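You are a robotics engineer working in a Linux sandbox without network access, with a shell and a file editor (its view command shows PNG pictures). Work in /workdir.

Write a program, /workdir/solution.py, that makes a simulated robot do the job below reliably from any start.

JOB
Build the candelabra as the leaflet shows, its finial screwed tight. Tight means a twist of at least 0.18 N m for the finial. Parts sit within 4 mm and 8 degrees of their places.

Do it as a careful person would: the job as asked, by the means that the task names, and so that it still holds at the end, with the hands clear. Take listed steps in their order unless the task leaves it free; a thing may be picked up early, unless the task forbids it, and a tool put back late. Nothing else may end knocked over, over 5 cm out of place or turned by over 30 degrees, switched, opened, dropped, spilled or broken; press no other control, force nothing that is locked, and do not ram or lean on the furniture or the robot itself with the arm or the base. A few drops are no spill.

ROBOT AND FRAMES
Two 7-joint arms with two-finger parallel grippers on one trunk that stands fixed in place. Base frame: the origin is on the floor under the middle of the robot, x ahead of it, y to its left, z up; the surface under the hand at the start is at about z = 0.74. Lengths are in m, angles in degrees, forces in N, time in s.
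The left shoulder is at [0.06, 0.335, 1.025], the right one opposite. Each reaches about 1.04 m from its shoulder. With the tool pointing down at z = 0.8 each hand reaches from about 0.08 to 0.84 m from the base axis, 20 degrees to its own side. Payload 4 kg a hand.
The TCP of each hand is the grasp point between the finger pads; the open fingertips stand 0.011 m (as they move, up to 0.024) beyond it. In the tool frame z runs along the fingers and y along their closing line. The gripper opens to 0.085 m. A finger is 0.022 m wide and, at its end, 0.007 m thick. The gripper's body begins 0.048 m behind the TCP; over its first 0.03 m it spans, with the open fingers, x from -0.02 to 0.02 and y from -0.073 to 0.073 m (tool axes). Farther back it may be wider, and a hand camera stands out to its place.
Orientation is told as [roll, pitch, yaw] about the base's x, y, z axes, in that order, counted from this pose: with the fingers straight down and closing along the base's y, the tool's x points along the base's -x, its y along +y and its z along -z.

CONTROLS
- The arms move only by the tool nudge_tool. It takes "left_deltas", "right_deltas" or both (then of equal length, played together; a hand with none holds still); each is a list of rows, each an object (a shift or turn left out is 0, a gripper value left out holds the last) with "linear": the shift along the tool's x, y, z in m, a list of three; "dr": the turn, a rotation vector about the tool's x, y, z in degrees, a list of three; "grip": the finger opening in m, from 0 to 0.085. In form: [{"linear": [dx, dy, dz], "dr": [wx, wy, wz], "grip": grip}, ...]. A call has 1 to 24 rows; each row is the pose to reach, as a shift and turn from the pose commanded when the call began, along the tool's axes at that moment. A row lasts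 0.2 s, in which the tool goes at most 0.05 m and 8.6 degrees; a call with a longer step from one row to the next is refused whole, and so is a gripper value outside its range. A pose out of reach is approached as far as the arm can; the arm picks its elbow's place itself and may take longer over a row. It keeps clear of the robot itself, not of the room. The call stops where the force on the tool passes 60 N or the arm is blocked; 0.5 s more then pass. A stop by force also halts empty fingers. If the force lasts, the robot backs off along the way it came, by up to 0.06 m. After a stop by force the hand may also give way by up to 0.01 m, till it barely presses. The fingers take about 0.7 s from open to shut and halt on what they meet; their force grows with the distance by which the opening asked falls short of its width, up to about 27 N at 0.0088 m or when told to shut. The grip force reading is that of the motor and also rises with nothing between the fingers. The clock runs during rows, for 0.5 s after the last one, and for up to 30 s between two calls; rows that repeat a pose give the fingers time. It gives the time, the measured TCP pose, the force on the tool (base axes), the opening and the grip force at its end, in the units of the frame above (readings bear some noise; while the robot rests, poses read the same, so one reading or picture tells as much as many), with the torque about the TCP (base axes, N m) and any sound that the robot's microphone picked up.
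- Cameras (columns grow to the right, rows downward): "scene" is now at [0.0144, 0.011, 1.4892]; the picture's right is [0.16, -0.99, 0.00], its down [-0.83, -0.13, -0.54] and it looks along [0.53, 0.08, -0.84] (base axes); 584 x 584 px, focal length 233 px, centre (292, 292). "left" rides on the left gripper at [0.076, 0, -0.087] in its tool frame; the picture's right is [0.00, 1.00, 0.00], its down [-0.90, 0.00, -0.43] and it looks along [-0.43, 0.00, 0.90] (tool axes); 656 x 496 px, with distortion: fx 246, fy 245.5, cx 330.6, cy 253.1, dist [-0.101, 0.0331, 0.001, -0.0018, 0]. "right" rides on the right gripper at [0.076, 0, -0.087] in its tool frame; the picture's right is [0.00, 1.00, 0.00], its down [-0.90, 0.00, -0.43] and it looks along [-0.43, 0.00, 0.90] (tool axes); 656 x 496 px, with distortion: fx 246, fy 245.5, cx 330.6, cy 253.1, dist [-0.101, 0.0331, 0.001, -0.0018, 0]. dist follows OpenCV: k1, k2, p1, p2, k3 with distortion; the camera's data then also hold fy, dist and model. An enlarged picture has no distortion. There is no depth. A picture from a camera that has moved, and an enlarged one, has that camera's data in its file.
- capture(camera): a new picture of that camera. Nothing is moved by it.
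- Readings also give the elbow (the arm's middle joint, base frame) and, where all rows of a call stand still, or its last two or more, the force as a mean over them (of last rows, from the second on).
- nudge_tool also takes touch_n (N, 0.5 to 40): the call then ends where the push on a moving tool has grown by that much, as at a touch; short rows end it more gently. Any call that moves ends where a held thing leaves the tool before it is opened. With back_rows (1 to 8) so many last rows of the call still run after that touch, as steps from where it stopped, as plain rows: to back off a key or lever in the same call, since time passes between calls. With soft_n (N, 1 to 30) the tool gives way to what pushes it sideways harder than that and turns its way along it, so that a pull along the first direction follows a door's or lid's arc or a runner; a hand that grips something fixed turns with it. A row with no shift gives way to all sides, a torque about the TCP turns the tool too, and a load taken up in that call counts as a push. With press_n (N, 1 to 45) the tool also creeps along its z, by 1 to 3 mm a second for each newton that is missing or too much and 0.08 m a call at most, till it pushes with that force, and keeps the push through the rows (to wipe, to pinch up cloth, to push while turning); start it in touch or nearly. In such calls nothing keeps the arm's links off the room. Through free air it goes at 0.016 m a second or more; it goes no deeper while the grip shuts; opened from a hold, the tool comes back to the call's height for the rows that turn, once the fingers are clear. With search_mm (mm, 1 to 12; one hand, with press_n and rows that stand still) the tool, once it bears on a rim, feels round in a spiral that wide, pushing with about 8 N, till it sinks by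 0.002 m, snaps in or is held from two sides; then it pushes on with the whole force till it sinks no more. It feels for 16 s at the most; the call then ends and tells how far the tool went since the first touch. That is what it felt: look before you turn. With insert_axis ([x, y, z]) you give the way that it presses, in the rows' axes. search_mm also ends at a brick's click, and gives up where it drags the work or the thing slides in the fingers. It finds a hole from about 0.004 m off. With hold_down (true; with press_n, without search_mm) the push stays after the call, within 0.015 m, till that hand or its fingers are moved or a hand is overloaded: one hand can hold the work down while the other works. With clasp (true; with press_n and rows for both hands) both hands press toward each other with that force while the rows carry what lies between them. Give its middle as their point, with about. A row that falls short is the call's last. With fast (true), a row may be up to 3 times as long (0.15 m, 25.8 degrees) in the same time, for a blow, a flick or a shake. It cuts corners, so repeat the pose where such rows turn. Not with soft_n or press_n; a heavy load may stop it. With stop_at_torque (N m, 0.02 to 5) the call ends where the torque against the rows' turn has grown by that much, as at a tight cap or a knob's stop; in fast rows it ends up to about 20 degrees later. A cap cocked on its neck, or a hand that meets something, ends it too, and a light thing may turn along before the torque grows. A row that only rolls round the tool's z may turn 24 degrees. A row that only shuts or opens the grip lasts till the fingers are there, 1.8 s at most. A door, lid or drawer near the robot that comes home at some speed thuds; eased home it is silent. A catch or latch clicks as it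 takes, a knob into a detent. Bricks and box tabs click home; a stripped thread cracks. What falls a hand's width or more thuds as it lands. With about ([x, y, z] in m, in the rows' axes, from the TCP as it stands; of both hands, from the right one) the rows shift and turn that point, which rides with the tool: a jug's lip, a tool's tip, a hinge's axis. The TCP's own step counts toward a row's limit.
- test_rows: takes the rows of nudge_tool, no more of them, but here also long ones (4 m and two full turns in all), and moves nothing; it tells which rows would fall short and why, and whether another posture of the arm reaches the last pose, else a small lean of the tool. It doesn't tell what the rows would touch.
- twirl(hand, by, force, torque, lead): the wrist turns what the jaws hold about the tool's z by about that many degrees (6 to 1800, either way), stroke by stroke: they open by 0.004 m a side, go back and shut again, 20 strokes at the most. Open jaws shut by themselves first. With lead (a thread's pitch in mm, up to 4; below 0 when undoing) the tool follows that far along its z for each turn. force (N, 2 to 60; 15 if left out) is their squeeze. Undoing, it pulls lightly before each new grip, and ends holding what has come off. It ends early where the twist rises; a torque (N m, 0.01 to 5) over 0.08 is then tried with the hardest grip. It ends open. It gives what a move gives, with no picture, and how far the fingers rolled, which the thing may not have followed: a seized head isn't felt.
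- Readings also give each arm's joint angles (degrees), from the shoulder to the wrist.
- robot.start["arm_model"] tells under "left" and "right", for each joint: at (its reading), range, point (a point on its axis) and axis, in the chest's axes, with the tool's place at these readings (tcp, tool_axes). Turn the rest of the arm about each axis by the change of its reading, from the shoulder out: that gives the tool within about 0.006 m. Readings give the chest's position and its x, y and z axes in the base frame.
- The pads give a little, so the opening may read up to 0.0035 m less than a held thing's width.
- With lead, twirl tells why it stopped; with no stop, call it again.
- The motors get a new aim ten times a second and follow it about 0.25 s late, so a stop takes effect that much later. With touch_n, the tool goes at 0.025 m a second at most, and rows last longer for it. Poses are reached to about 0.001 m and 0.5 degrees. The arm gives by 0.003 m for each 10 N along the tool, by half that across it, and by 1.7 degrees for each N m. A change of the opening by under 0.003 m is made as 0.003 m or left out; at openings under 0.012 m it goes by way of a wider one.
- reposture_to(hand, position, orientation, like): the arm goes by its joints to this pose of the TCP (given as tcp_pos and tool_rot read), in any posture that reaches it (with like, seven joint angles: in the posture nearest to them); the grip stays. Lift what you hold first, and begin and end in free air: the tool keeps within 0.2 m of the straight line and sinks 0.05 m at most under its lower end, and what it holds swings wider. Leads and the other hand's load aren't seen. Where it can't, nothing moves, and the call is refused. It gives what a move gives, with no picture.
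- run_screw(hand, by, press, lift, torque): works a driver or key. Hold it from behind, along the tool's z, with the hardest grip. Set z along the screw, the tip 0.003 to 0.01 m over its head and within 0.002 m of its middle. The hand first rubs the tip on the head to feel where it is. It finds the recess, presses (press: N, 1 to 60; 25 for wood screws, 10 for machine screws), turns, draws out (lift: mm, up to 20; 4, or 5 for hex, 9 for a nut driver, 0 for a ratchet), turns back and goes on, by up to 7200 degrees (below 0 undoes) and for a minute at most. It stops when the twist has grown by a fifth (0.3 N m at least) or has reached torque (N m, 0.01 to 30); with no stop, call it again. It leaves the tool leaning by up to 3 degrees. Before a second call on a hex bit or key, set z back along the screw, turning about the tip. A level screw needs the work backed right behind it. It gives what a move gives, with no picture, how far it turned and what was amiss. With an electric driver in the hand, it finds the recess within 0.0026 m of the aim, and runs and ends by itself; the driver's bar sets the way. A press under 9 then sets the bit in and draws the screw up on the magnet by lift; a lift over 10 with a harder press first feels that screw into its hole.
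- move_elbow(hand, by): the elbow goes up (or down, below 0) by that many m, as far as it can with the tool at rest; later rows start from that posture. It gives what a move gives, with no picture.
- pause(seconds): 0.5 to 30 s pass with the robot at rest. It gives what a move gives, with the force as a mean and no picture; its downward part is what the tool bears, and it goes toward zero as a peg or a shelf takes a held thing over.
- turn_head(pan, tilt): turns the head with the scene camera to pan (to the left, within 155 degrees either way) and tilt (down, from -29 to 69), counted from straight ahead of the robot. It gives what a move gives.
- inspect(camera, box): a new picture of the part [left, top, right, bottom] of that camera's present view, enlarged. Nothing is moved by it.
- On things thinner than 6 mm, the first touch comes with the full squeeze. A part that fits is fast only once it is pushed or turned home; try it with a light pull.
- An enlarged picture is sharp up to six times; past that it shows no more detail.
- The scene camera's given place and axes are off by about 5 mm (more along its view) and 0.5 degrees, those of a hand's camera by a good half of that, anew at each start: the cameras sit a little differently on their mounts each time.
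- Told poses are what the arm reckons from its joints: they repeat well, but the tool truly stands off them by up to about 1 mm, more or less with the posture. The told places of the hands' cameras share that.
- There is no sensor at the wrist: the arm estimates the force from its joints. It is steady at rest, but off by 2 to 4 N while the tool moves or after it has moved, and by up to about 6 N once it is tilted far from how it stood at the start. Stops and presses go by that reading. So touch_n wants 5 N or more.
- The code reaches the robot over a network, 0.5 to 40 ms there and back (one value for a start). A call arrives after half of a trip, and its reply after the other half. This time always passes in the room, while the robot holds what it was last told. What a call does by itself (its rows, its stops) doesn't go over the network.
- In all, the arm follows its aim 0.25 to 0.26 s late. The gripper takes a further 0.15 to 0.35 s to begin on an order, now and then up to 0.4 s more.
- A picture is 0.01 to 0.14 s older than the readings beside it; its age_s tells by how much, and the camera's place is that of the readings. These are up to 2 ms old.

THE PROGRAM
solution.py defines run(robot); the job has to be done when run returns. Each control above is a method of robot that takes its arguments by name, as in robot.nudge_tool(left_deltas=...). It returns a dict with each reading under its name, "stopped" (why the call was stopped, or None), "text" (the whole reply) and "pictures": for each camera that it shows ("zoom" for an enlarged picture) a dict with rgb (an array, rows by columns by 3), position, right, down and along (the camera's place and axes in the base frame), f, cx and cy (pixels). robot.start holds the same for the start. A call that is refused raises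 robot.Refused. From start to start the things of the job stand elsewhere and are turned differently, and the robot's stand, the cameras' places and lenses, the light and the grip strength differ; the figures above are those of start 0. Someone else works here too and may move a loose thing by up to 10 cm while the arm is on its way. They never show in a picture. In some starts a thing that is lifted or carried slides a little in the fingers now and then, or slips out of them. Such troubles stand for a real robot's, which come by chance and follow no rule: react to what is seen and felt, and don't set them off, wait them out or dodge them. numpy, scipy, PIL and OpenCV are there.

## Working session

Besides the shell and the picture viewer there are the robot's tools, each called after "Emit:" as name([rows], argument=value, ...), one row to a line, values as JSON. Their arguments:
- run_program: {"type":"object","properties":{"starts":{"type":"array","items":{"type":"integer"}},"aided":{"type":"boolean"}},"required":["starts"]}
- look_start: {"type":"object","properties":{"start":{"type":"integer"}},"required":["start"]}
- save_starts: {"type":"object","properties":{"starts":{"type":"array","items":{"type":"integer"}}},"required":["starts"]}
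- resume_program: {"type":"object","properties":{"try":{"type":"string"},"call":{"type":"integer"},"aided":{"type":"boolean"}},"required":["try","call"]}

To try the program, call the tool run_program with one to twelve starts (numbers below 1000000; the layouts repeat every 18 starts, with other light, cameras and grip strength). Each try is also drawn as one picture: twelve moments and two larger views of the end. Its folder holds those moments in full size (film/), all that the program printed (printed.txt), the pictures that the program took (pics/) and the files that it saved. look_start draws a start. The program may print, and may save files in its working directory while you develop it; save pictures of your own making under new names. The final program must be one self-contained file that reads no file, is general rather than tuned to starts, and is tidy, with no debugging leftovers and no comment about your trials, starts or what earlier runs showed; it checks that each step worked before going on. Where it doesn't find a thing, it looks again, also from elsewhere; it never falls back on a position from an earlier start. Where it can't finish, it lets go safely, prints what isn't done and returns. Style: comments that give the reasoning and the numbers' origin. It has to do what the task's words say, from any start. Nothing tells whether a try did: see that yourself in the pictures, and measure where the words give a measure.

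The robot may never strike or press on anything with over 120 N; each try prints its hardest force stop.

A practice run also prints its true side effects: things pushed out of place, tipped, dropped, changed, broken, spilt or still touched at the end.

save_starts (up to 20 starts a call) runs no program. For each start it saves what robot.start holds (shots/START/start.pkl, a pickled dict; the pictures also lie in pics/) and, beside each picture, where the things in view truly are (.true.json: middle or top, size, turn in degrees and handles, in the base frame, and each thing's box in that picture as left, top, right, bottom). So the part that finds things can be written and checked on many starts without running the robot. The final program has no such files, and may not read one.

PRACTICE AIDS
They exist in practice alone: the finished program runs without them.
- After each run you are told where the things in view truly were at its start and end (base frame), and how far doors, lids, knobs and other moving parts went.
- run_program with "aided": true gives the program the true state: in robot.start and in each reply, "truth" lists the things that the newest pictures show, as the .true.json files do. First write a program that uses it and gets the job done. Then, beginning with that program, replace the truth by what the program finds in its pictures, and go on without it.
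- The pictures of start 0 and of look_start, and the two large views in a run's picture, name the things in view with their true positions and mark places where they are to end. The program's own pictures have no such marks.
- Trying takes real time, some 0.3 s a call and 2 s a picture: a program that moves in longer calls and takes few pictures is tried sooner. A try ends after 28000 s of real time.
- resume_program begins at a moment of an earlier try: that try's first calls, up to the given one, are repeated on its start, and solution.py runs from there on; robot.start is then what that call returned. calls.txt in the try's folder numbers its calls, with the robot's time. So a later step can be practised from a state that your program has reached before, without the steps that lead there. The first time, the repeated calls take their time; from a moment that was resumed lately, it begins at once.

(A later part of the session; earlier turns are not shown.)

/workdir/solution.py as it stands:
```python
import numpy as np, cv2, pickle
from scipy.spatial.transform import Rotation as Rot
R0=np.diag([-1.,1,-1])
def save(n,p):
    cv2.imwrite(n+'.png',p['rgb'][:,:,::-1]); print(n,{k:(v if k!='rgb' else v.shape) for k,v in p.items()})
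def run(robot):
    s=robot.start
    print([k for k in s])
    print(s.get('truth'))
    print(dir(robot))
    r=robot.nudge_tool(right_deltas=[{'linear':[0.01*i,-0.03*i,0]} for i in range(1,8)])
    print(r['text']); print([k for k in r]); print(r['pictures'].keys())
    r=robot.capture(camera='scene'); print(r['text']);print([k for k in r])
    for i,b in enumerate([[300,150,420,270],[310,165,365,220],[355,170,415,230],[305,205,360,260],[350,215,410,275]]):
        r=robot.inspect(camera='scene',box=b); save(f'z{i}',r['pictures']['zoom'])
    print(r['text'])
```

View /tmp/a.png

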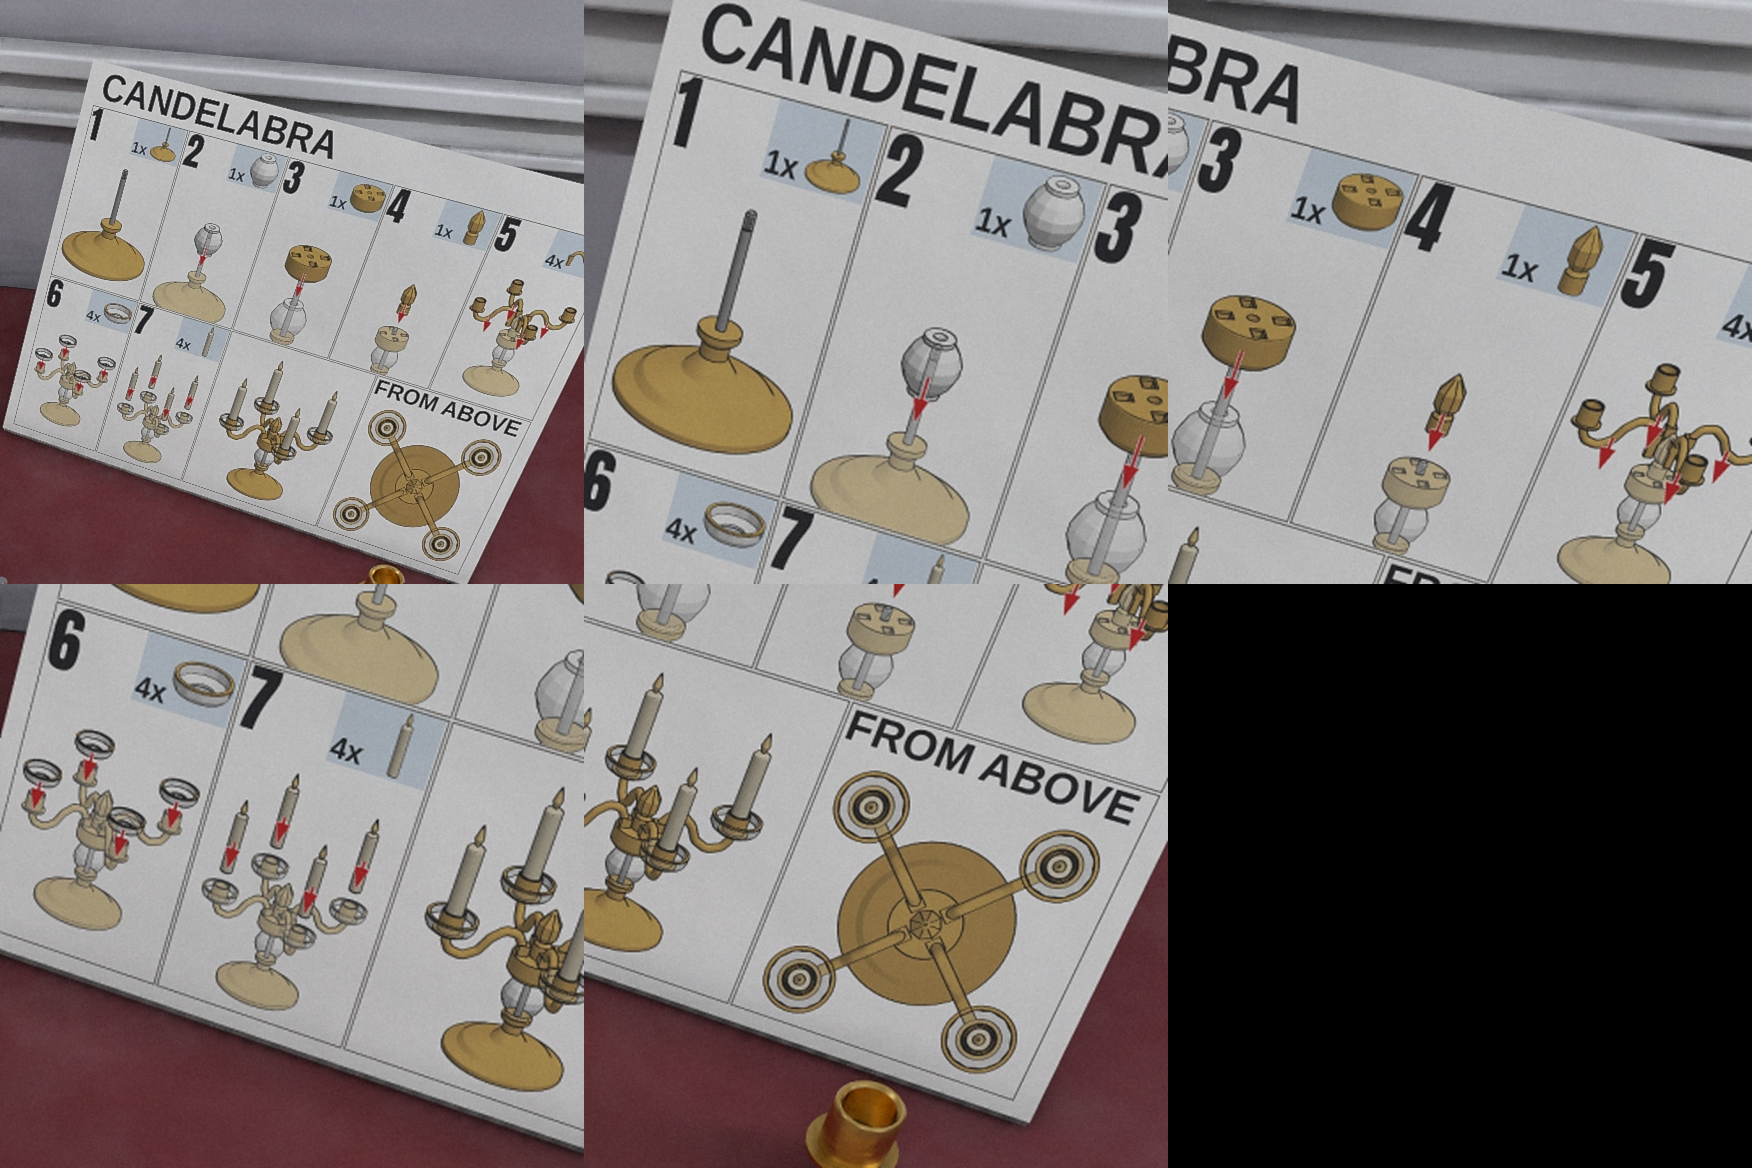

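```bash
mkdir -p /workdir/dev; cd /workdir; cat > dev/x0.py <<'EOF'
import numpy as np, cv2, pickle, time
from scipy.spatial.transform import Rotation as Rot
R0=np.diag([-1.,1,-1])
def unit(v): v=np.asarray(v,float); return v/np.linalg.norm(v)
def rpy(r,p,y): return Rot.from_euler('xyz',[r,p,y],degrees=True).as_matrix()@R0
def torpy(R): return Rot.from_matrix(R@R0).as_euler('xyz',degrees=True)
CAMP=np.array([.076,0,-.087])
class B:
    def __init__(s,robot): s.r=robot; s.st=dict(robot.start); s.pics={}
    def call(s,n,**k):
        r=getattr(s.r,n)(**k); s.st.update({a:b for a,b in r.items() if a!='pictures'}); return r
    def pose(s,h): return np.array(s.st[h+'_tcp_pos']),rpy(*s.st[h+'_tool_rot'])
    def move(s,h,p,R=None,grip=None,step=.04,astep=8,**k):
        p0,Ra=s.pose(h); R=Ra if R is None else R
        d=Ra.T@(np.array(p)-p0); w=Rot.from_matrix(Ra.T@R).as_rotvec(degrees=True)
        n=int(max(1,np.ceil(np.linalg.norm(d)/step),np.ceil(np.linalg.norm(w)/astep)))
        m=min(n,24)
        rows=[{'linear':list(d*i/n),'dr':list(w*i/n)} for i in range(1,m+1)]
        if grip is not None: rows[0]['grip']=grip
        r=s.call('nudge_tool',**{h+'_deltas':rows},**k)
        if r['stopped']: print('stopped',r['stopped']); return r
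        if m<n: return s.move(h,p,R,None,step,astep,**k)
        return r
    def repost(s,h,p,R,like=None):
        k={} if like is None else {'like':list(like)}
        return s.call('reposture_to',hand=h,position=[float(x) for x in p],orientation=[float(x) for x in torpy(R)],**k)
    def zoom(s,h,pt,size,name):
        p,R=s.pose(h); c=s.r.start['pictures'][h]
        p0=np.array(s.r.start[h+'_tcp_pos']); Rs=rpy(*s.r.start[h+'_tool_rot'])
        T=R@Rs.T; C=p+T@(c['position']-p0); A=np.array([T@c[k] for k in('right','down','along')])
        q=A@(np.array(pt)-C); x=q[:2]/q[2]; r2=x@x; x=x*(1+c['dist'][0]*r2+c['dist'][1]*r2*r2)
        u=c['f']*x[0]+c['cx']; v=c['f']*x[1]+c['cy']; a=c['f']*size/2/q[2]
        box=[int(max(0,u-a)),int(max(0,v-a)),int(min(655,u+a)),int(min(495,v+a))]
        r=s.call('inspect',camera=h,box=box); z=r['pictures']['zoom']
        z['tool']=(p,R); z['box']=box; z['truth']=r.get('truth'); s.pics[name]=z
        cv2.imwrite(name+'.png',z['rgb'][:,:,::-1]); print(name,box,z['rgb'].shape,z['f'],z['cx'],z['cy'])
        return z
    def dump(s): pickle.dump(s.pics,open('pics.pkl','wb'))
def things(b,name): return [t for t in b.r.start['truth'] if t['name']==name]
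def view(b,h,pt,yaw,off,dist,pitch=0):
    """camera at dist from pt, off degrees from vertical on the camera's side"""
    R=rpy(0,pitch,yaw); back=-np.array([np.cos(np.radians(yaw)),np.sin(np.radians(yaw)),0])
    C=np.array(pt)+dist*(np.cos(np.radians(off))*np.array([0,0,1.])+np.sin(np.radians(off))*back)
    return C-R@CAMP,R
EOF
cat dev/x0.py > solution.py; cat >> solution.py <<'EOF'
def run(robot):
    b=B(robot); t0=time.time()
    def shot(h,pt,yaw,off,dist,size,name,pitch=0):
        p,R=view(b,h,pt,yaw,off,dist,pitch)
        q,Rq=b.pose(h)
        b.move(h,[q[0],q[1],max(q[2],.95)]); b.move(h,[p[0],p[1],max(p[2],.95)],R); b.move(h,p,R)
        print(name,np.round(b.pose(h)[0]-p,4),b.st[h+'_tool_rot'],b.st[h+'_joint angles'],time.time()-t0)
        b.zoom(h,pt,size,name)
    shot('right',[.396,-.322,.77],0,0,.2,.14,'arm_top')
    shot('right',[.396,-.322,.77],0,75,.2,.14,'arm_side',pitch=-55)
    b.move('right',[.4,-.4,1.05],rpy(0,0,0))
    shot('left',[.487,.223,.76],0,0,.17,.08,'hub_top')
    shot('left',[.487,.223,.76],0,45,.19,.08,'hub_45',pitch=-25)
    shot('left',[.6,.308,.753],0,0,.17,.08,'fin_top')
    shot('left',[.6,.308,.753],46,45,.19,.08,'fin_45',pitch=-25)
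    shot('left',[.274,.256,.77],0,0,.17,.08,'ball_top')
    shot('left',[.274,.256,.77],0,35,.19,.08,'ball_35',pitch=-15)
    shot('left',[.351,.277,.75],0,0,.17,.08,'dish_top')
    shot('left',[.351,.277,.75],0,45,.19,.08,'dish_45',pitch=-25)
    shot('left',[.481,.051,.83],0,60,.26,.19,'foot_60',pitch=-40)
    shot('left',[.481,.051,.87],0,60,.2,.06,'rod_60',pitch=-40)
    shot('left',[.324,.462,.82],0,30,.26,.16,'candle_30',pitch=-10)
    b.dump()
EOF
cat > dev/mont.py <<'EOF'
import sys,cv2,numpy as np
def mont(files,cols=3,W=620,out='/tmp/a.png',H=None):
    ims=[cv2.imread(f) if isinstance(f,str) else f for f in files]
    H=H or int(W*max(i.shape[0]/i.shape[1] for i in ims))
    rows=-(-len(ims)//cols); M=np.zeros((rows*H,cols*W,3),np.uint8)
    for i,(f,im) in enumerate(zip(files,ims)):
        s=min(W/im.shape[1],H/im.shape[0]); im=cv2.resize(im,None,fx=s,fy=s,interpolation=cv2.INTER_AREA if s<1 else cv2.INTER_CUBIC)[:H,:W].copy()
        if isinstance(f,str): cv2.putText(im,f.split('/')[-1][:-4],(4,16),0,.55,(0,255,255),1)
        M[(i//cols)*H:(i//cols)*H+im.shape[0],(i%cols)*W:(i%cols)*W+im.shape[1]]=im
    cv2.imwrite(out,M)
if __name__=='__main__': mont(sys.argv[3:],int(sys.argv[1]),int(sys.argv[2]))
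EOF
```

```text
(no output)
```

Emit:
run_program(starts=[0], aided=true)

```text
start 0: the program ran to its end; ended at 52 s after 53 calls; force stops 0; side effects: none; picture: runs/003_start0/film.png
truly, at the start (base frame, m): candelabra foot middle [0.481, 0.051, 0.814], turned -47.0 degrees; crystal ball middle [0.274, 0.256, 0.765], turned 175.0 degrees; arm hub middle [0.487, 0.223, 0.753], turned 113.0 degrees; candle arm middle [0.396, -0.322, 0.768], turned 93.0 degrees; drip dish middle [0.281, 0.381, 0.749], turned -126.0 degrees; taper candle middle [0.324, 0.462, 0.81], turned -89.0 degrees; candle arm middle [0.309, 0.011, 0.768], turned 88.0 degrees; drip dish middle [0.351, 0.277, 0.749], turned -100.0 degrees; taper candle middle [0.382, 0.463, 0.81], turned -89.0 degrees; candle arm middle [0.562, -0.238, 0.768], turned 2.0 degrees; drip dish middle [0.459, 0.578, 0.749], turned 148.0 degrees; taper candle middle [0.44, 0.464, 0.81], turned -89.0 degrees; candle arm middle [0.66, 0.158, 0.768], turned 118.0 degrees; drip dish middle [0.41, 0.374, 0.749], turned -12.0 degrees; taper candle middle [0.498, 0.465, 0.81], turned -89.0 degrees; finial middle [0.6, 0.308, 0.753], turned -134.0 degrees
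truly, at the end (base frame, m): candelabra foot middle [0.481, 0.051, 0.814], turned -47.0 degrees; crystal ball middle [0.274, 0.256, 0.765], turned 175.0 degrees; arm hub middle [0.487, 0.223, 0.753], turned 113.0 degrees; candle arm middle [0.396, -0.322, 0.768], turned 93.0 degrees; drip dish middle [0.281, 0.381, 0.749], turned -126.0 degrees; taper candle middle [0.324, 0.462, 0.81], turned -89.0 degrees; candle arm middle [0.309, 0.011, 0.768], turned 88.0 degrees; drip dish middle [0.351, 0.277, 0.749], turned -100.0 degrees; taper candle middle [0.382, 0.463, 0.81], turned -89.0 degrees; candle arm middle [0.562, -0.238, 0.768], turned 2.0 degrees; drip dish middle [0.459, 0.578, 0.749], turned 148.0 degrees; taper candle middle [0.44, 0.464, 0.81], turned -89.0 degrees; candle arm middle [0.66, 0.158, 0.768], turned 118.0 degrees; drip dish middle [0.41, 0.374, 0.749], turned -12.0 degrees; taper candle middle [0.498, 0.465, 0.81], turned -89.0 degrees; finial middle [0.6, 0.308, 0.753], turned -134.0 degrees
arm_top [0.0008 0.0003 0.0002] [0.0, 0.1, 0.1] [-30.5, 33.9, -46.6, 105.7, 30.1, 53.6, 150.3] 2.9229254722595215
arm_top [234, 43, 425, 234] (502, 656, 3) 593.2 329.2 547.7
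arm_side [0.0613 0.0009 0.1161] [-0.3, -33.1, -0.1] [-124.7, 10.9, -130.6, 144.9, 51.3, 13.8, 128.6] 8.426487445831299
arm_side [251, 51, 408, 208] (502, 656, 3) 717.8 329.8 633.9
hub_top [-0.0005 -0.0003 -0.    ] [0.0, 0.0, 0.0] [-4.2, 43.0, -27.3, 88.3, 22.7, 54.2, 149.8] 13.154717445373535
hub_top [266, 74, 395, 202] (502, 656, 3) 889.5 326.9 687.7
hub_45 [ 0.0004 -0.0007 -0.0003] [-0.4, -24.7, 0.1] [32.7, 22.3, 14.5, 133.7, 63.4, 2.9, 96.7] 17.399236917495728
hub_45 [280, 177, 385, 282] (502, 656, 3) 1156.3 318.3 364.4
fin_top [0.0009 0.0004 0.0011] [0.3, -0.3, 0.2] [-9.6, 55.2, -26.7, 62.8, 24.0, 66.7, 163.6] 22.041818380355835
fin_top [265, 71, 394, 199] (502, 656, 3) 887.2 330.8 698.2
fin_45 [-0.0003  0.0009 -0.    ] [0.0, -25.3, 46.2] [21.0, 36.4, 5.0, 104.1, 37.2, 33.5, 86.2] 26.38591980934143
fin_45 [277, 175, 382, 280] (502, 656, 3) 1157.2 332.7 374.0
ball_top [-0.0013 -0.0002 -0.    ] [0.0, 0.4, 0.0] [0.5, 18.9, -16.7, 128.6, 9.4, 34.1, 155.8] 30.293508529663086
ball_top [267, 77, 395, 204] (502, 656, 3) 898.7 325.0 682.2
ball_35 [ 0.0003 -0.0001  0.0569] [-0.1, -14.9, 0.0] [-8.1, -12.7, -30.0, 145.0, -1.6, 32.2, 159.2] 34.16726636886597
ball_35 [288, 152, 373, 237] (502, 656, 3) 1413.1 327.9 594.5
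dish_top [-0.0006  0.0008 -0.0003] [0.1, 0.1, 0.0] [-3.0, 28.0, -14.8, 117.7, 12.0, 35.8, 160.0] 38.06943893432617
dish_top [264, 74, 393, 203] (502, 656, 3) 883.3 334.6 682.6
dish_45 [ 0.0006 -0.0001  0.0977] [-0.1, -24.7, 0.2] [-15.3, -12.0, -28.5, 144.9, 0.0, 21.6, 165.9] 41.900325536727905
dish_45 [291, 123, 370, 201] (502, 656, 3) 1501.7 327.3 821.8
foot_60 [0.0004 0.0004 0.0008] [0.3, -40.0, -0.3] [-62.2, -32.2, -105.9, 126.1, 1.5, 17.9, 125.0] 45.91151475906372
foot_60 [239, 137, 420, 318] (502, 656, 3) 659.5 330.2 323.7
rod_60 [ 0.0003 -0.0003  0.0001] [-0.3, -40.0, 0.2] [-74.7, -30.0, -112.2, 121.8, 2.9, 16.5, 129.5] 48.61141014099121
rod_60 [294, 191, 369, 266] (502, 656, 3) 1626.7 321.5 415.7
candle_30 [0.0001 0.0001 0.0008] [0.2, -9.7, 0.5] [51.5, -29.4, 60.9, 129.9, 28.9, 58.3, 173.7] 53.640745878219604
candle_30 [254, 153, 406, 305] (502, 656, 3) 791.5 329.2 331.8
```

```bash
cd /workdir/runs/003_start0; python3 ../../dev/mont.py 3 656 arm_top.png arm_side.png hub_top.png hub_45.png fin_top.png fin_45.png ball_top.png ball_35.png dish_top.png dish_45.png foot_60.png rod_60.png
```

```text
(no output)
```

View /tmp/a.png

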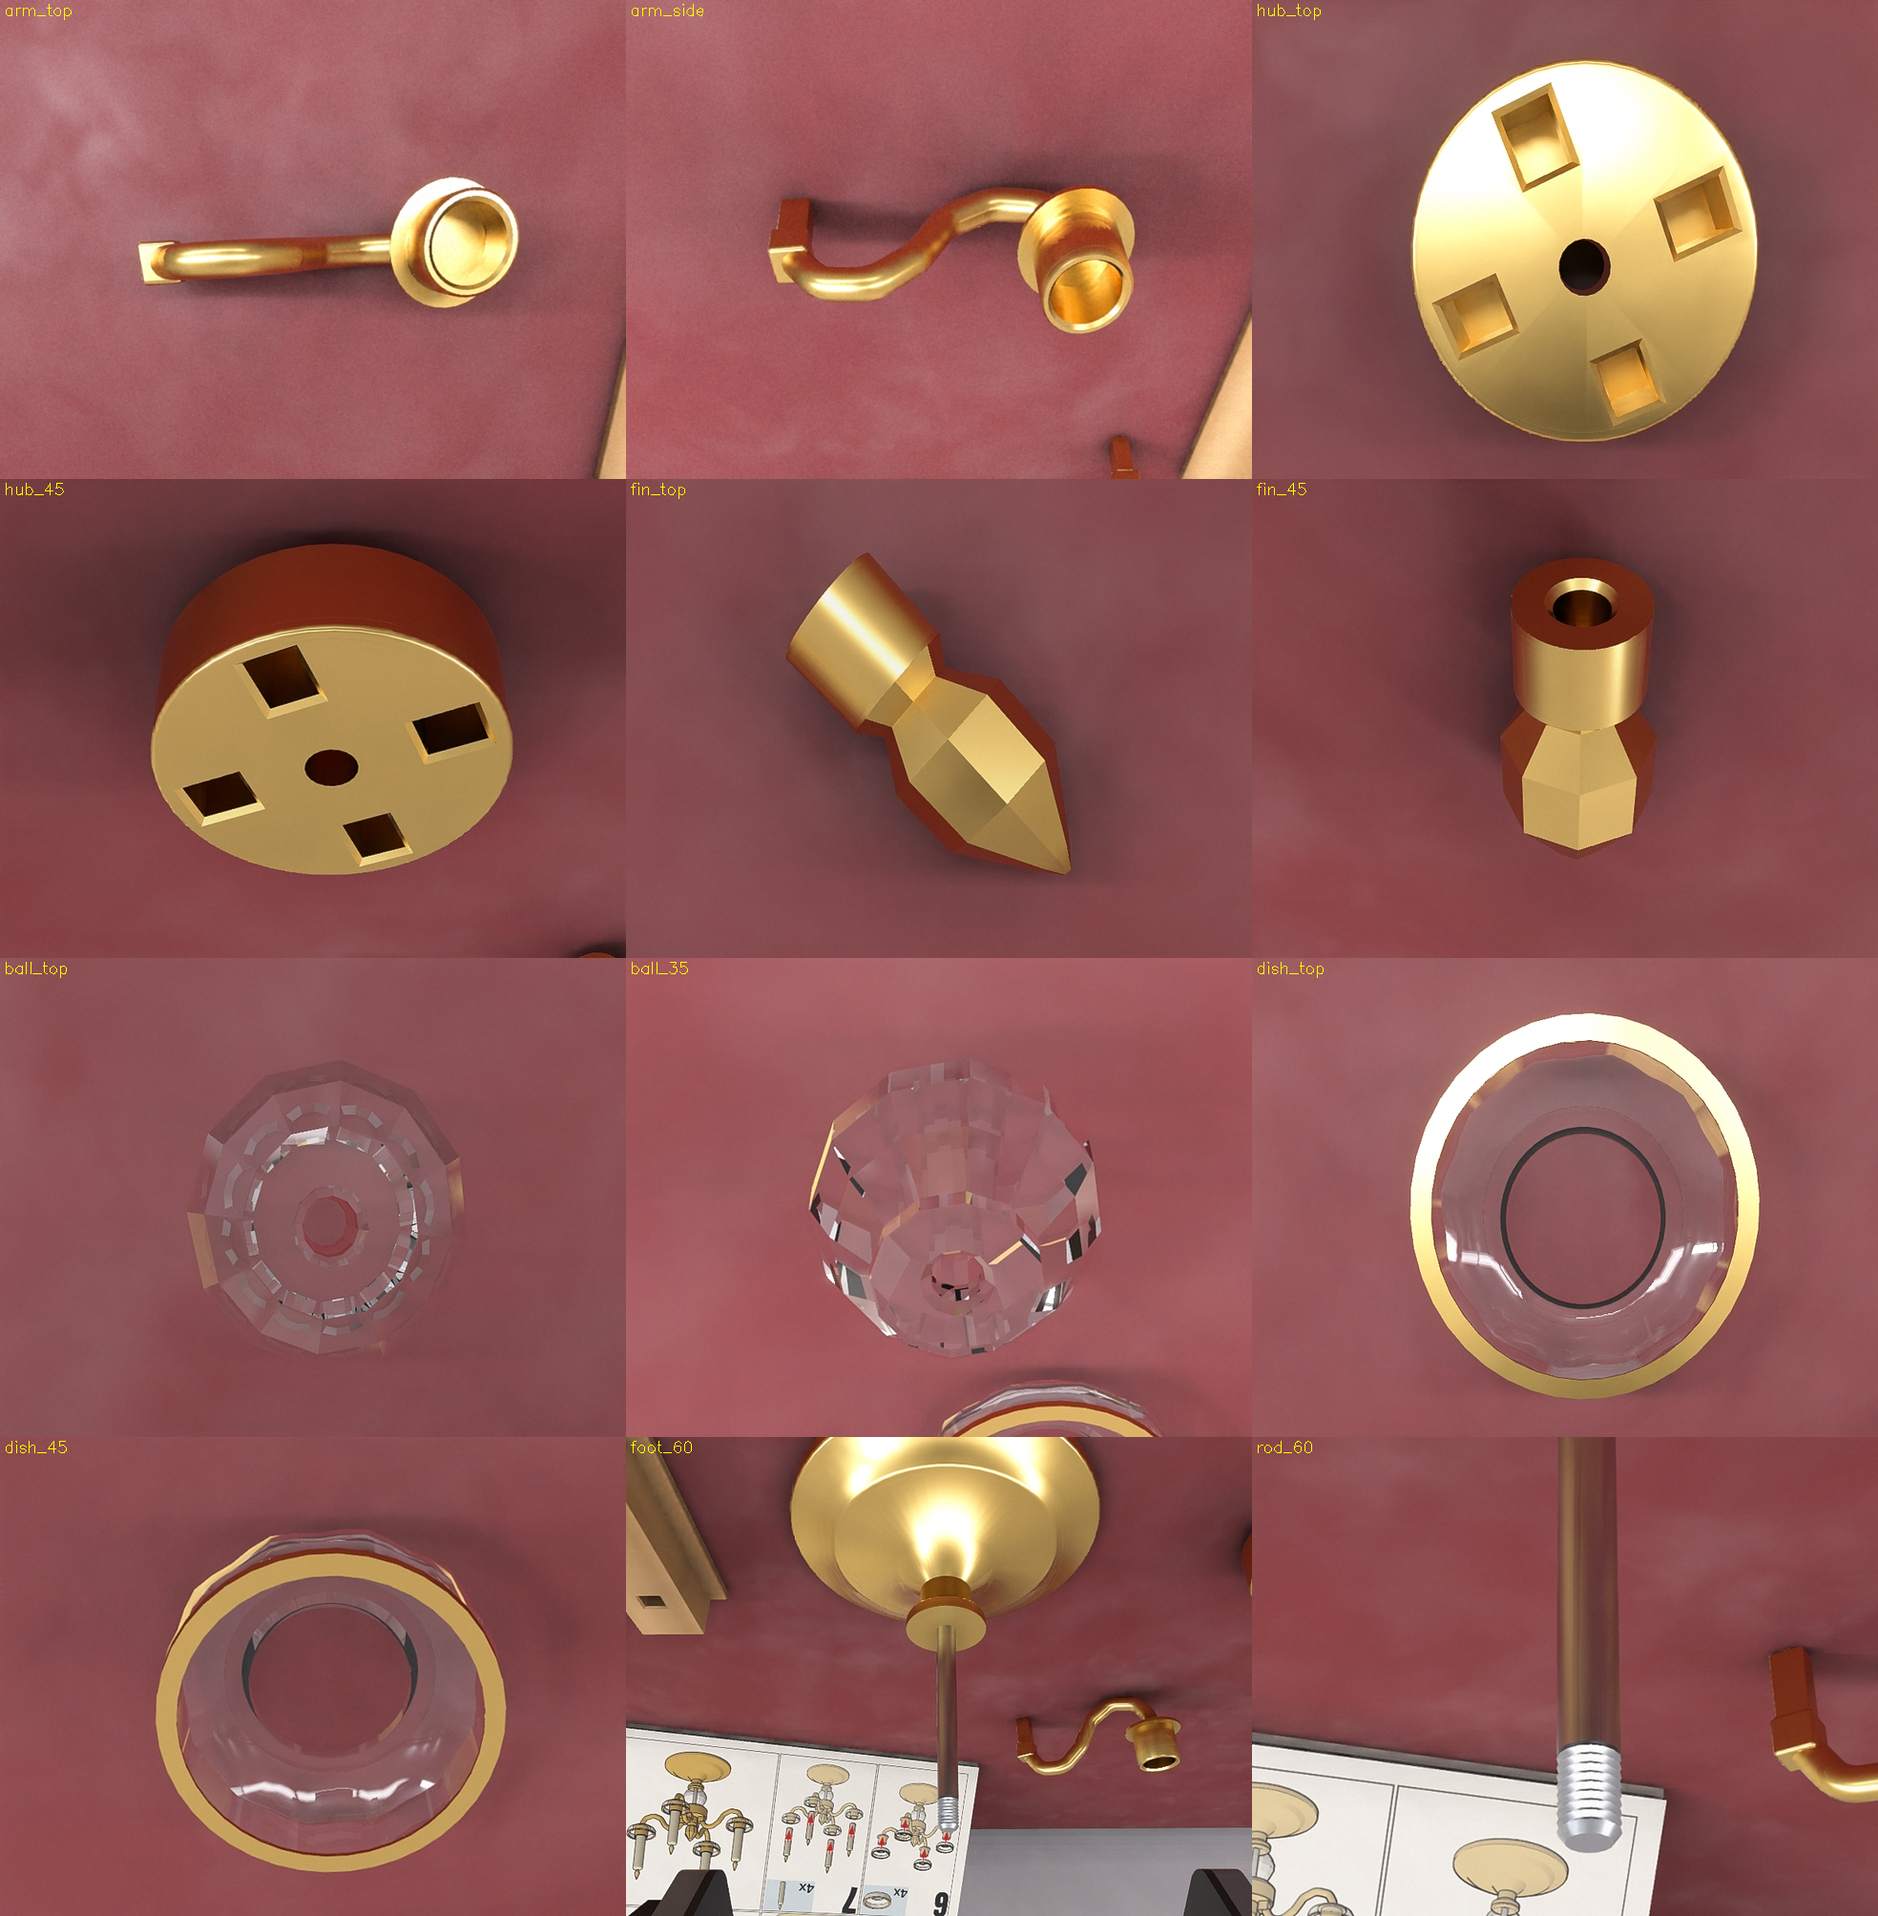

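```bash
cd /workdir; cat >> dev/x0.py <<'EOF'
class Kin:
    def __init__(s,start,h):
        m=start['arm_model'][h]; c=np.array(start['chest position']); A=np.array(start['chest axes']).T
        s.at=np.array(m['at']); s.lo,s.hi=np.array(m['range']).T
        s.P=np.array(m['point'])@A.T+c; s.A=np.array(m['axis'])@A.T; s.A/=np.linalg.norm(s.A,axis=1)[:,None]
        s.p=A@np.array(m['tcp'])+c; s.R=Rot.from_matrix(A@np.array(m['tool_axes']).T).as_matrix()
    def fk(s,q):
        R=np.eye(3); t=np.zeros(3); P=[];A=[]
        for p,a,d in zip(s.P,s.A,np.radians(q-s.at)):
            P.append(R@p+t); A.append(R@a); S=cv2.Rodrigues(a*d)[0]; t=t+R@(p-S@p); R=R@S
        return R@s.p+t,R@s.R,np.array(P),np.array(A)
    def ik(s,p,R,q,m=6):
        q=np.array(q,float)
        for i in range(80):
            p1,R1,P,A=s.fk(q); e=np.r_[p-p1,.3*cv2.Rodrigues(R@R1.T)[0].ravel()]
            if np.linalg.norm(e)<5e-4: return q
            J=np.r_[np.cross(A,p1-P).T,.3*A.T]; e*=min(1,.15/np.linalg.norm(e))
            q=np.clip(q+np.degrees(J.T@np.linalg.solve(J@J.T+1e-4*np.eye(6),e)),s.lo+m,s.hi-m)
def frame(z,x):
    z=unit(z); x=unit(np.array(x)-z*(z@np.array(x))); return np.c_[x,np.cross(z,x),z]
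EOF
cat dev/x0.py > solution.py; cat >> solution.py <<'EOF'
def run(robot):
    b=B(robot); t0=time.time()
    print(robot.test_rows(left_deltas=[{'dr':[0,0,90]},{'dr':[0,0,90],'linear':[-.5,0,0]}]))
    def P(*a): print(*a,{k:b.st[k] for k in b.st if k.startswith('left_') and k[5:8] in('tcp','too','wri','gri','fin')},round(time.time()-t0))
    # calibration views of the hub with both hands
    for h,sg in(('left',1),('right',-1)):
        pt=[.487,.223,.766]
        for i,(yaw,off,dist,pitch) in enumerate([(0,0,.18,0),(0,0,.3,0),(0,30,.22,0),(60,0,.2,0),(120,10,.2,0),(180,0,.2,0),(90,40,.24,-25),(0,45,.24,-25)]):
            if h=='right': pt=[.396,-.322,.77]
            p,R=view(b,h,pt,sg*yaw,off,dist,pitch)
            q,Rq=b.pose(h); b.move(h,[q[0],q[1],max(q[2],.95)]); b.move(h,[p[0],p[1],max(p[2],.95)],R); b.move(h,p,R)
            b.zoom(h,pt,.09 if h=='left' else .14,f'cal_{h}{i}')
        b.move(h,[.45,sg*.3,1.0],rpy(0,0,0))
    # right camera looks level along +y
    H=np.array([.5,.14,1.0]); R=frame([0,1,-.0],[-1,0,0]); R=Rot.from_euler('z',20,degrees=True).as_matrix()@R
    def side(name,z,size,dz=0,d=.24):
        pt=H+[0,0,z]; C=pt+[0,-d,dz]; b.move('right',C-R@CAMP,R); b.zoom('right',pt,size,name)
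    b.move('right',H+[0,-.3,0]-R@CAMP,R); print(b.st['right_joint angles'],b.st['right_tool_rot'],b.st['right_tcp_pos'])
    def show(name,p,yaw,shots,g=.085):
        p=np.array(p); Rg=rpy(0,0,yaw)
        b.move('left',[p[0],p[1],.98],Rg,grip=g); b.move('left',p+[0,0,.03]); b.move('left',p); 
        b.move('left',p,grip=0); P(name,'gripped'); b.zoom('left',p,.1,name+'_own')
        b.move('left',[p[0],p[1],1.0]); b.move('left',H,rpy(0,0,90)); P(name,'held')
        for i,s in enumerate(shots): side(f'{name}_s{i}',*s)
        b.move('left',[p[0],p[1],1.0],Rg); b.move('left',p+[0,0,.02]); b.move('left',p); b.move('left',p,grip=g); b.move('left',[p[0],p[1],.98])
    show('hub',[.487,.223,.765],0,[(-.012,.09),(-.025,.08,-.12,.2)])
    show('ball',[.274,.256,.771],0,[(-.006,.08),(-.025,.07,-.12,.2)])
    show('dish',[.351,.277,.766],90,[(-.016,.08),(-.025,.08,-.12,.2)])
    show('candle',[.498,.465,.84],0,[(-.03,.18),(-.085,.06),(.02,.06)],.04)
    show('arm',[.66+.018*.469,.158-.018*.883,.78],118,[(-.012,.14)],.04)
    b.dump()
EOF
```

```text
(no output)
```

Emit:
run_program(starts=[0], aided=true)

```text
start 0: the program ran to its end; ended at 176 s after 148 calls; force stops 0; side effects: none; picture: runs/004_start0/film.png
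truly, at the start (base frame, m): candelabra foot middle [0.481, 0.051, 0.814], turned -47.0 degrees; crystal ball middle [0.274, 0.256, 0.765], turned 175.0 degrees; arm hub middle [0.487, 0.223, 0.753], turned 113.0 degrees; candle arm middle [0.396, -0.322, 0.768], turned 93.0 degrees; drip dish middle [0.281, 0.381, 0.749], turned -126.0 degrees; taper candle middle [0.324, 0.462, 0.81], turned -89.0 degrees; candle arm middle [0.309, 0.011, 0.768], turned 88.0 degrees; drip dish middle [0.351, 0.277, 0.749], turned -100.0 degrees; taper candle middle [0.382, 0.463, 0.81], turned -89.0 degrees; candle arm middle [0.562, -0.238, 0.768], turned 2.0 degrees; drip dish middle [0.459, 0.578, 0.749], turned 148.0 degrees; taper candle middle [0.44, 0.464, 0.81], turned -89.0 degrees; candle arm middle [0.66, 0.158, 0.768], turned 118.0 degrees; drip dish middle [0.41, 0.374, 0.749], turned -12.0 degrees; taper candle middle [0.498, 0.465, 0.81], turned -89.0 degrees; finial middle [0.6, 0.308, 0.753], turned -134.0 degrees
truly, at the end (base frame, m): candelabra foot middle [0.481, 0.051, 0.814], turned -47.0 degrees; crystal ball middle [0.273, 0.254, 0.765], turned 175.0 degrees; arm hub middle [0.488, 0.223, 0.753], turned 110.0 degrees; candle arm middle [0.396, -0.322, 0.768], turned 93.0 degrees; drip dish middle [0.281, 0.381, 0.749], turned -126.0 degrees; taper candle middle [0.323, 0.462, 0.81], turned -89.0 degrees; candle arm middle [0.309, 0.011, 0.768], turned 88.0 degrees; drip dish middle [0.351, 0.277, 0.749], turned -101.0 degrees; taper candle middle [0.381, 0.463, 0.81], turned -89.0 degrees; candle arm middle [0.562, -0.238, 0.768], turned 2.0 degrees; drip dish middle [0.459, 0.578, 0.749], turned 148.0 degrees; taper candle middle [0.439, 0.464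, 0.81], turned -89.0 degrees; candle arm middle [0.66, 0.158, 0.768], turned 119.0 degrees; drip dish middle [0.41, 0.374, 0.749], turned -12.0 degrees; taper candle middle [0.497, 0.465, 0.81], turned -89.0 degrees; finial middle [0.6, 0.308, 0.753], turned -134.0 degrees
ft_tool_rot': [-0.4, -0.3, 90.0], 'left_wrist_force': [0.8, 0.9, 0.3], 'left_gripper_width': 0.0595, 'left_finger_force': 26.6} 78
hub_s0 [284, 184, 377, 277] (502, 656, 3) 1309.0 327.9 373.3
hub_s1 [423, 182, 522, 280] (502, 656, 3) 1179.9 -388.1 365.4
ball gripped {'left_tcp_pos': [0.2744, 0.2558, 0.7721], 'left_tool_rot': [-0.3, 0.4, -0.2], 'left_wrist_force': [-0.8, 0.8, 5.4], 'left_gripper_width': 0.0497, 'left_finger_force': 26.0} 100
ball_own [221, 209, 442, 430] (502, 656, 3) 527.6 324.4 97.2
ball held {'left_tcp_pos': [0.5009, 0.1393, 0.9989], 'left_tool_rot': [0.2, -0.3, 89.9], 'left_wrist_force': [0.1, 0.3, 1.8], 'left_gripper_width': 0.0497, 'left_finger_force': 25.5} 107
ball_s0 [289, 189, 372, 272] (502, 656, 3) 1469.9 328.1 387.8
ball_s1 [430, 187, 516, 274] (502, 656, 3) 1332.9 -481.4 382.5
dish gripped {'left_tcp_pos': [0.3512, 0.2774, 0.7655], 'left_tool_rot': [0.3, -0.5, 90.0], 'left_wrist_force': [0.8, -0.8, 2.9], 'left_gripper_width': 0.058, 'left_finger_force': 26.4} 130
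dish_own [220, 210, 443, 433] (502, 656, 3) 522.2 324.4 94.1
dish held {'left_tcp_pos': [0.5003, 0.1396, 0.999], 'left_tool_rot': [0.0, 0.0, 90.0], 'left_wrist_force': [-1.5, -1.5, 2.5], 'left_gripper_width': 0.058, 'left_finger_force': 27.1} 136
dish_s0 [289, 189, 372, 271] (502, 656, 3) 1488.8 328.1 392.9
dish_s1 [423, 182, 522, 281] (502, 656, 3) 1168.0 -380.8 361.7
candle gripped {'left_tcp_pos': [0.4973, 0.4654, 0.8403], 'left_tool_rot': [0.0, 0.1, 0.0], 'left_wrist_force': [0.6, -0.8, 4.7], 'left_gripper_width': 0.02, 'left_finger_force': 26.6} 160
candle_own [220, 212, 441, 433] (502, 656, 3) 527.2 326.8 90.4
candle held {'left_tcp_pos': [0.5, 0.1398, 0.9994], 'left_tool_rot': [-0.2, 0.1, 90.1], 'left_wrist_force': [0.1, 0.6, 2.1], 'left_gripper_width': 0.02, 'left_finger_force': 27.2} 167
candle_s0 [237, 138, 423, 323] (502, 656, 3) 644.8 328.6 313.9
candle_s1 [298, 199, 360, 261] (502, 656, 3) 1973.8 340.8 438.0
candle_s2 [300, 199, 362, 261] (502, 656, 3) 1973.8 324.4 438.0
arm gripped {'left_tcp_pos': [0.6679, 0.1424, 0.7798], 'left_tool_rot': [0.0, -0.1, 117.9], 'left_wrist_force': [0.4, 0.2, 2.6], 'left_gripper_width': 0.0096, 'left_finger_force': 27.0} 193
arm_own [219, 209, 442, 433] (502, 656, 3) 520.1 326.8 95.8
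arm held {'left_tcp_pos': [0.5006, 0.141, 1.0], 'left_tool_rot': [0.2, -0.2, 89.8], 'left_wrist_force': [0.4, -0.7, 1.0], 'left_gripper_width': 0.0096, 'left_finger_force': 26.2} 200
arm_s0 [257, 158, 401, 302] (502, 656, 3) 837.4 332.9 332.6
```

```bash
cd /workdir/runs/004_start0; head -1 printed.txt | cut -c1-900; python3 ../../dev/mont.py 4 480 hub_own.png hub_s0.png hub_s1.png ball_own.png ball_s0.png ball_s1.png dish_own.png dish_s0.png dish_s1.png candle_own.png candle_s0.png candle_s1.png candle_s2.png arm_own.png arm_s0.png cal_left6.png
```

```text
{'stopped': None, 'text': 'left hand would fall short: row 1, 2 (row 1: joint 6, 7 at its end (1 is at the shoulder); short by 0.001 m and 20.0 degrees; no clear posture reaches the last pose from here)', 'left hand would fall short': 'row 1, 2 (row 1: joint 6, 7 at its end (1 is at the shoulder); short by 0.001 m and 20.0 degrees; no clear posture reaches the last pose from here)', 'truth': [{'name': 'candelabra foot', 'centre': [0.481, 0.051, 0.814], 'size': [0.14, 0.14, 0.148], 'yaw': -47.0, 'tilt': 0, 'foot_top_z': [0.74, 0.888]}, {'name': 'crystal ball', 'centre': [0.274, 0.256, 0.765], 'size': [0.05, 0.05, 0.05], 'yaw': 175.0, 'tilt': 0, 'foot_top_z': [0.74, 0.79]}, {'name': 'arm hub', 'centre': [0.487, 0.223, 0.753], 'size': [0.06, 0.06, 0.026], 'yaw': 113.0, 'tilt': 0, 'foot_top_z': [0.74, 0.766]}, {'name': 'candle arm', 'centre': [0.396, -0.322, 0.768], 'size': [0.115, 0.036, 0.
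```

View /tmp/a.png

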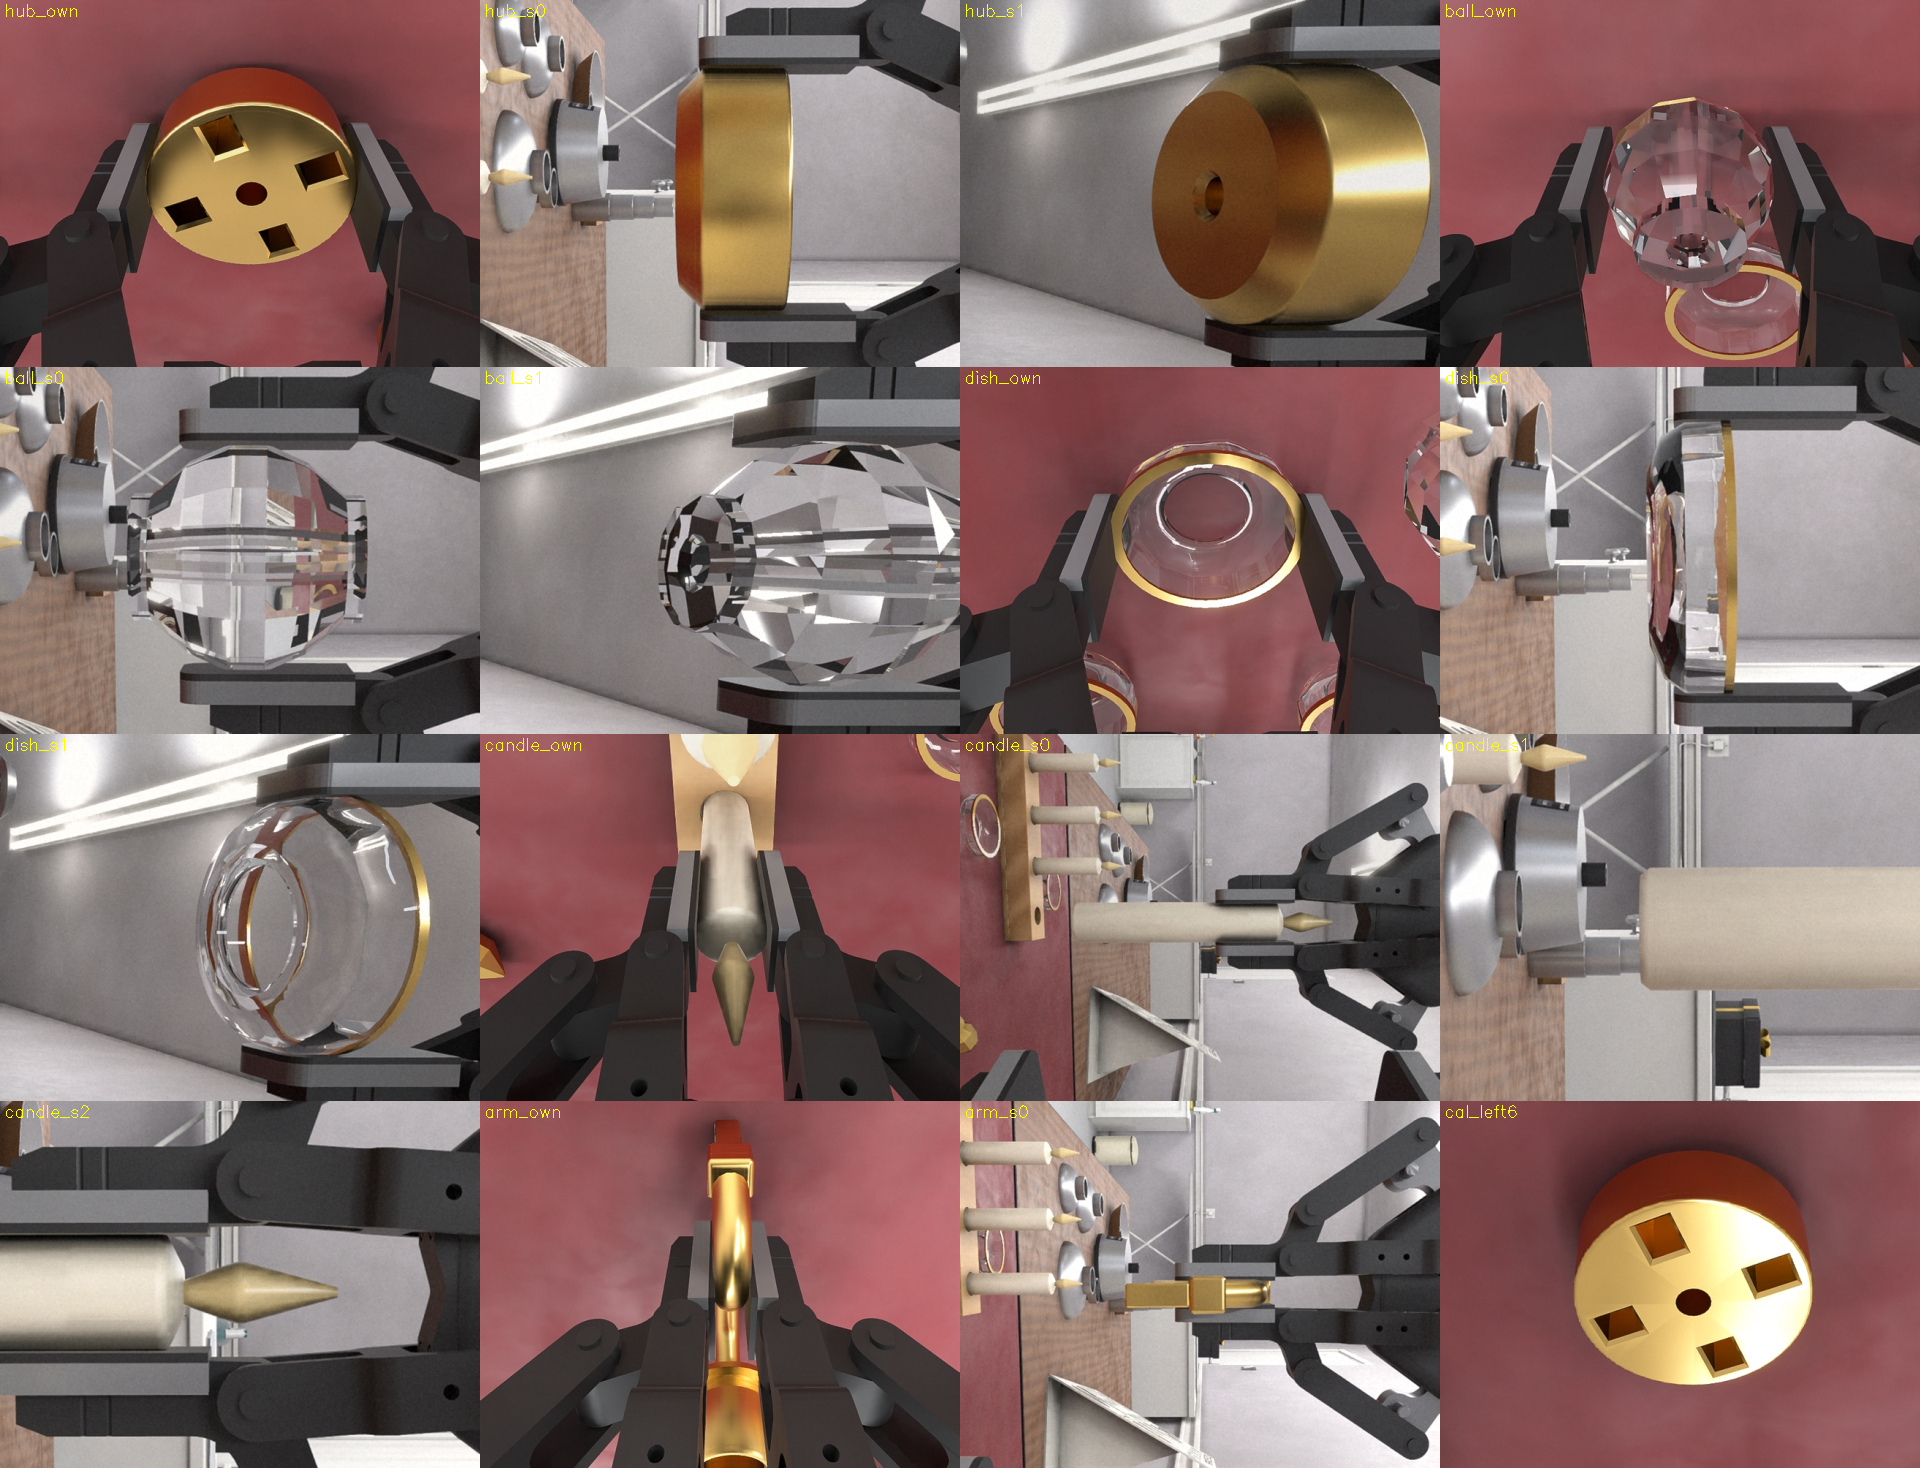

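```bash
cd /workdir; cat dev/x0.py > solution.py; cat >> solution.py <<'EOF'
def run(robot):
    b=B(robot); t0=time.time()
    def P(*a): print(*a,{k:b.st[k] for k in b.st if k.startswith('left_') and k[5:8] in('tcp','too','wri','gri','fin')},round(time.time()-t0))
    H=np.array([.5,.14,1.0]); R=frame([0,1,-.0],[-1,0,0]); R=Rot.from_euler('z',20,degrees=True).as_matrix()@R
    def side(name,z,size,dz=0,d=.24,dx=0):
        pt=H+[dx,0,z]; C=pt+[0,-d,dz]; b.move('right',C-R@CAMP,R); b.zoom('right',pt,size,name)
    b.move('right',H+[0,-.3,0]-R@CAMP,R)
    for nm,pt,sz in(('foot_a',[.481,.051,.815],.19),('foot_b',[.481,.051,.79],.08),('foot_c',[.481,.051,.87],.07)):
        C=np.array([.481,-.2,.875]); b.move('right',C-R@CAMP,R); b.zoom('right',pt,sz,nm)
    b.move('right',H+[0,-.3,0]-R@CAMP,R)
    def show(name,p,yaw,shots,g=.085,yh=90):
        p=np.array(p); Rg=rpy(0,0,yaw)
        b.move('left',[p[0],p[1],.98],Rg,grip=g); b.move('left',p+[0,0,.03]); b.move('left',p); 
        b.move('left',p,grip=0); P(name,'gripped'); b.zoom('left',p,.1,name+'_own')
        b.move('left',[p[0],p[1],1.0]); b.move('left',H,rpy(0,0,yh)); P(name,'held')
        for i,s in enumerate(shots): side(f'{name}_s{i}',*s)
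        b.move('left',[p[0],p[1],1.0],Rg); b.move('left',p+[0,0,.02]); b.move('left',p); b.move('left',p,grip=g); b.move('left',[p[0],p[1],.98])
    show('arm',[.66+.028*.469,.158-.028*.883,.793],118,[(-.022,.12,0,.24,.028),(-.03,.06,0,.2,-.02),(-.02,.07,0,.2,.06)],.04,0)
    show('fin',[.6,.308,.768],46,[(-.015,.07,0,.2)],.05,0)
    b.dump()
EOF
```

```text
(no output)
```

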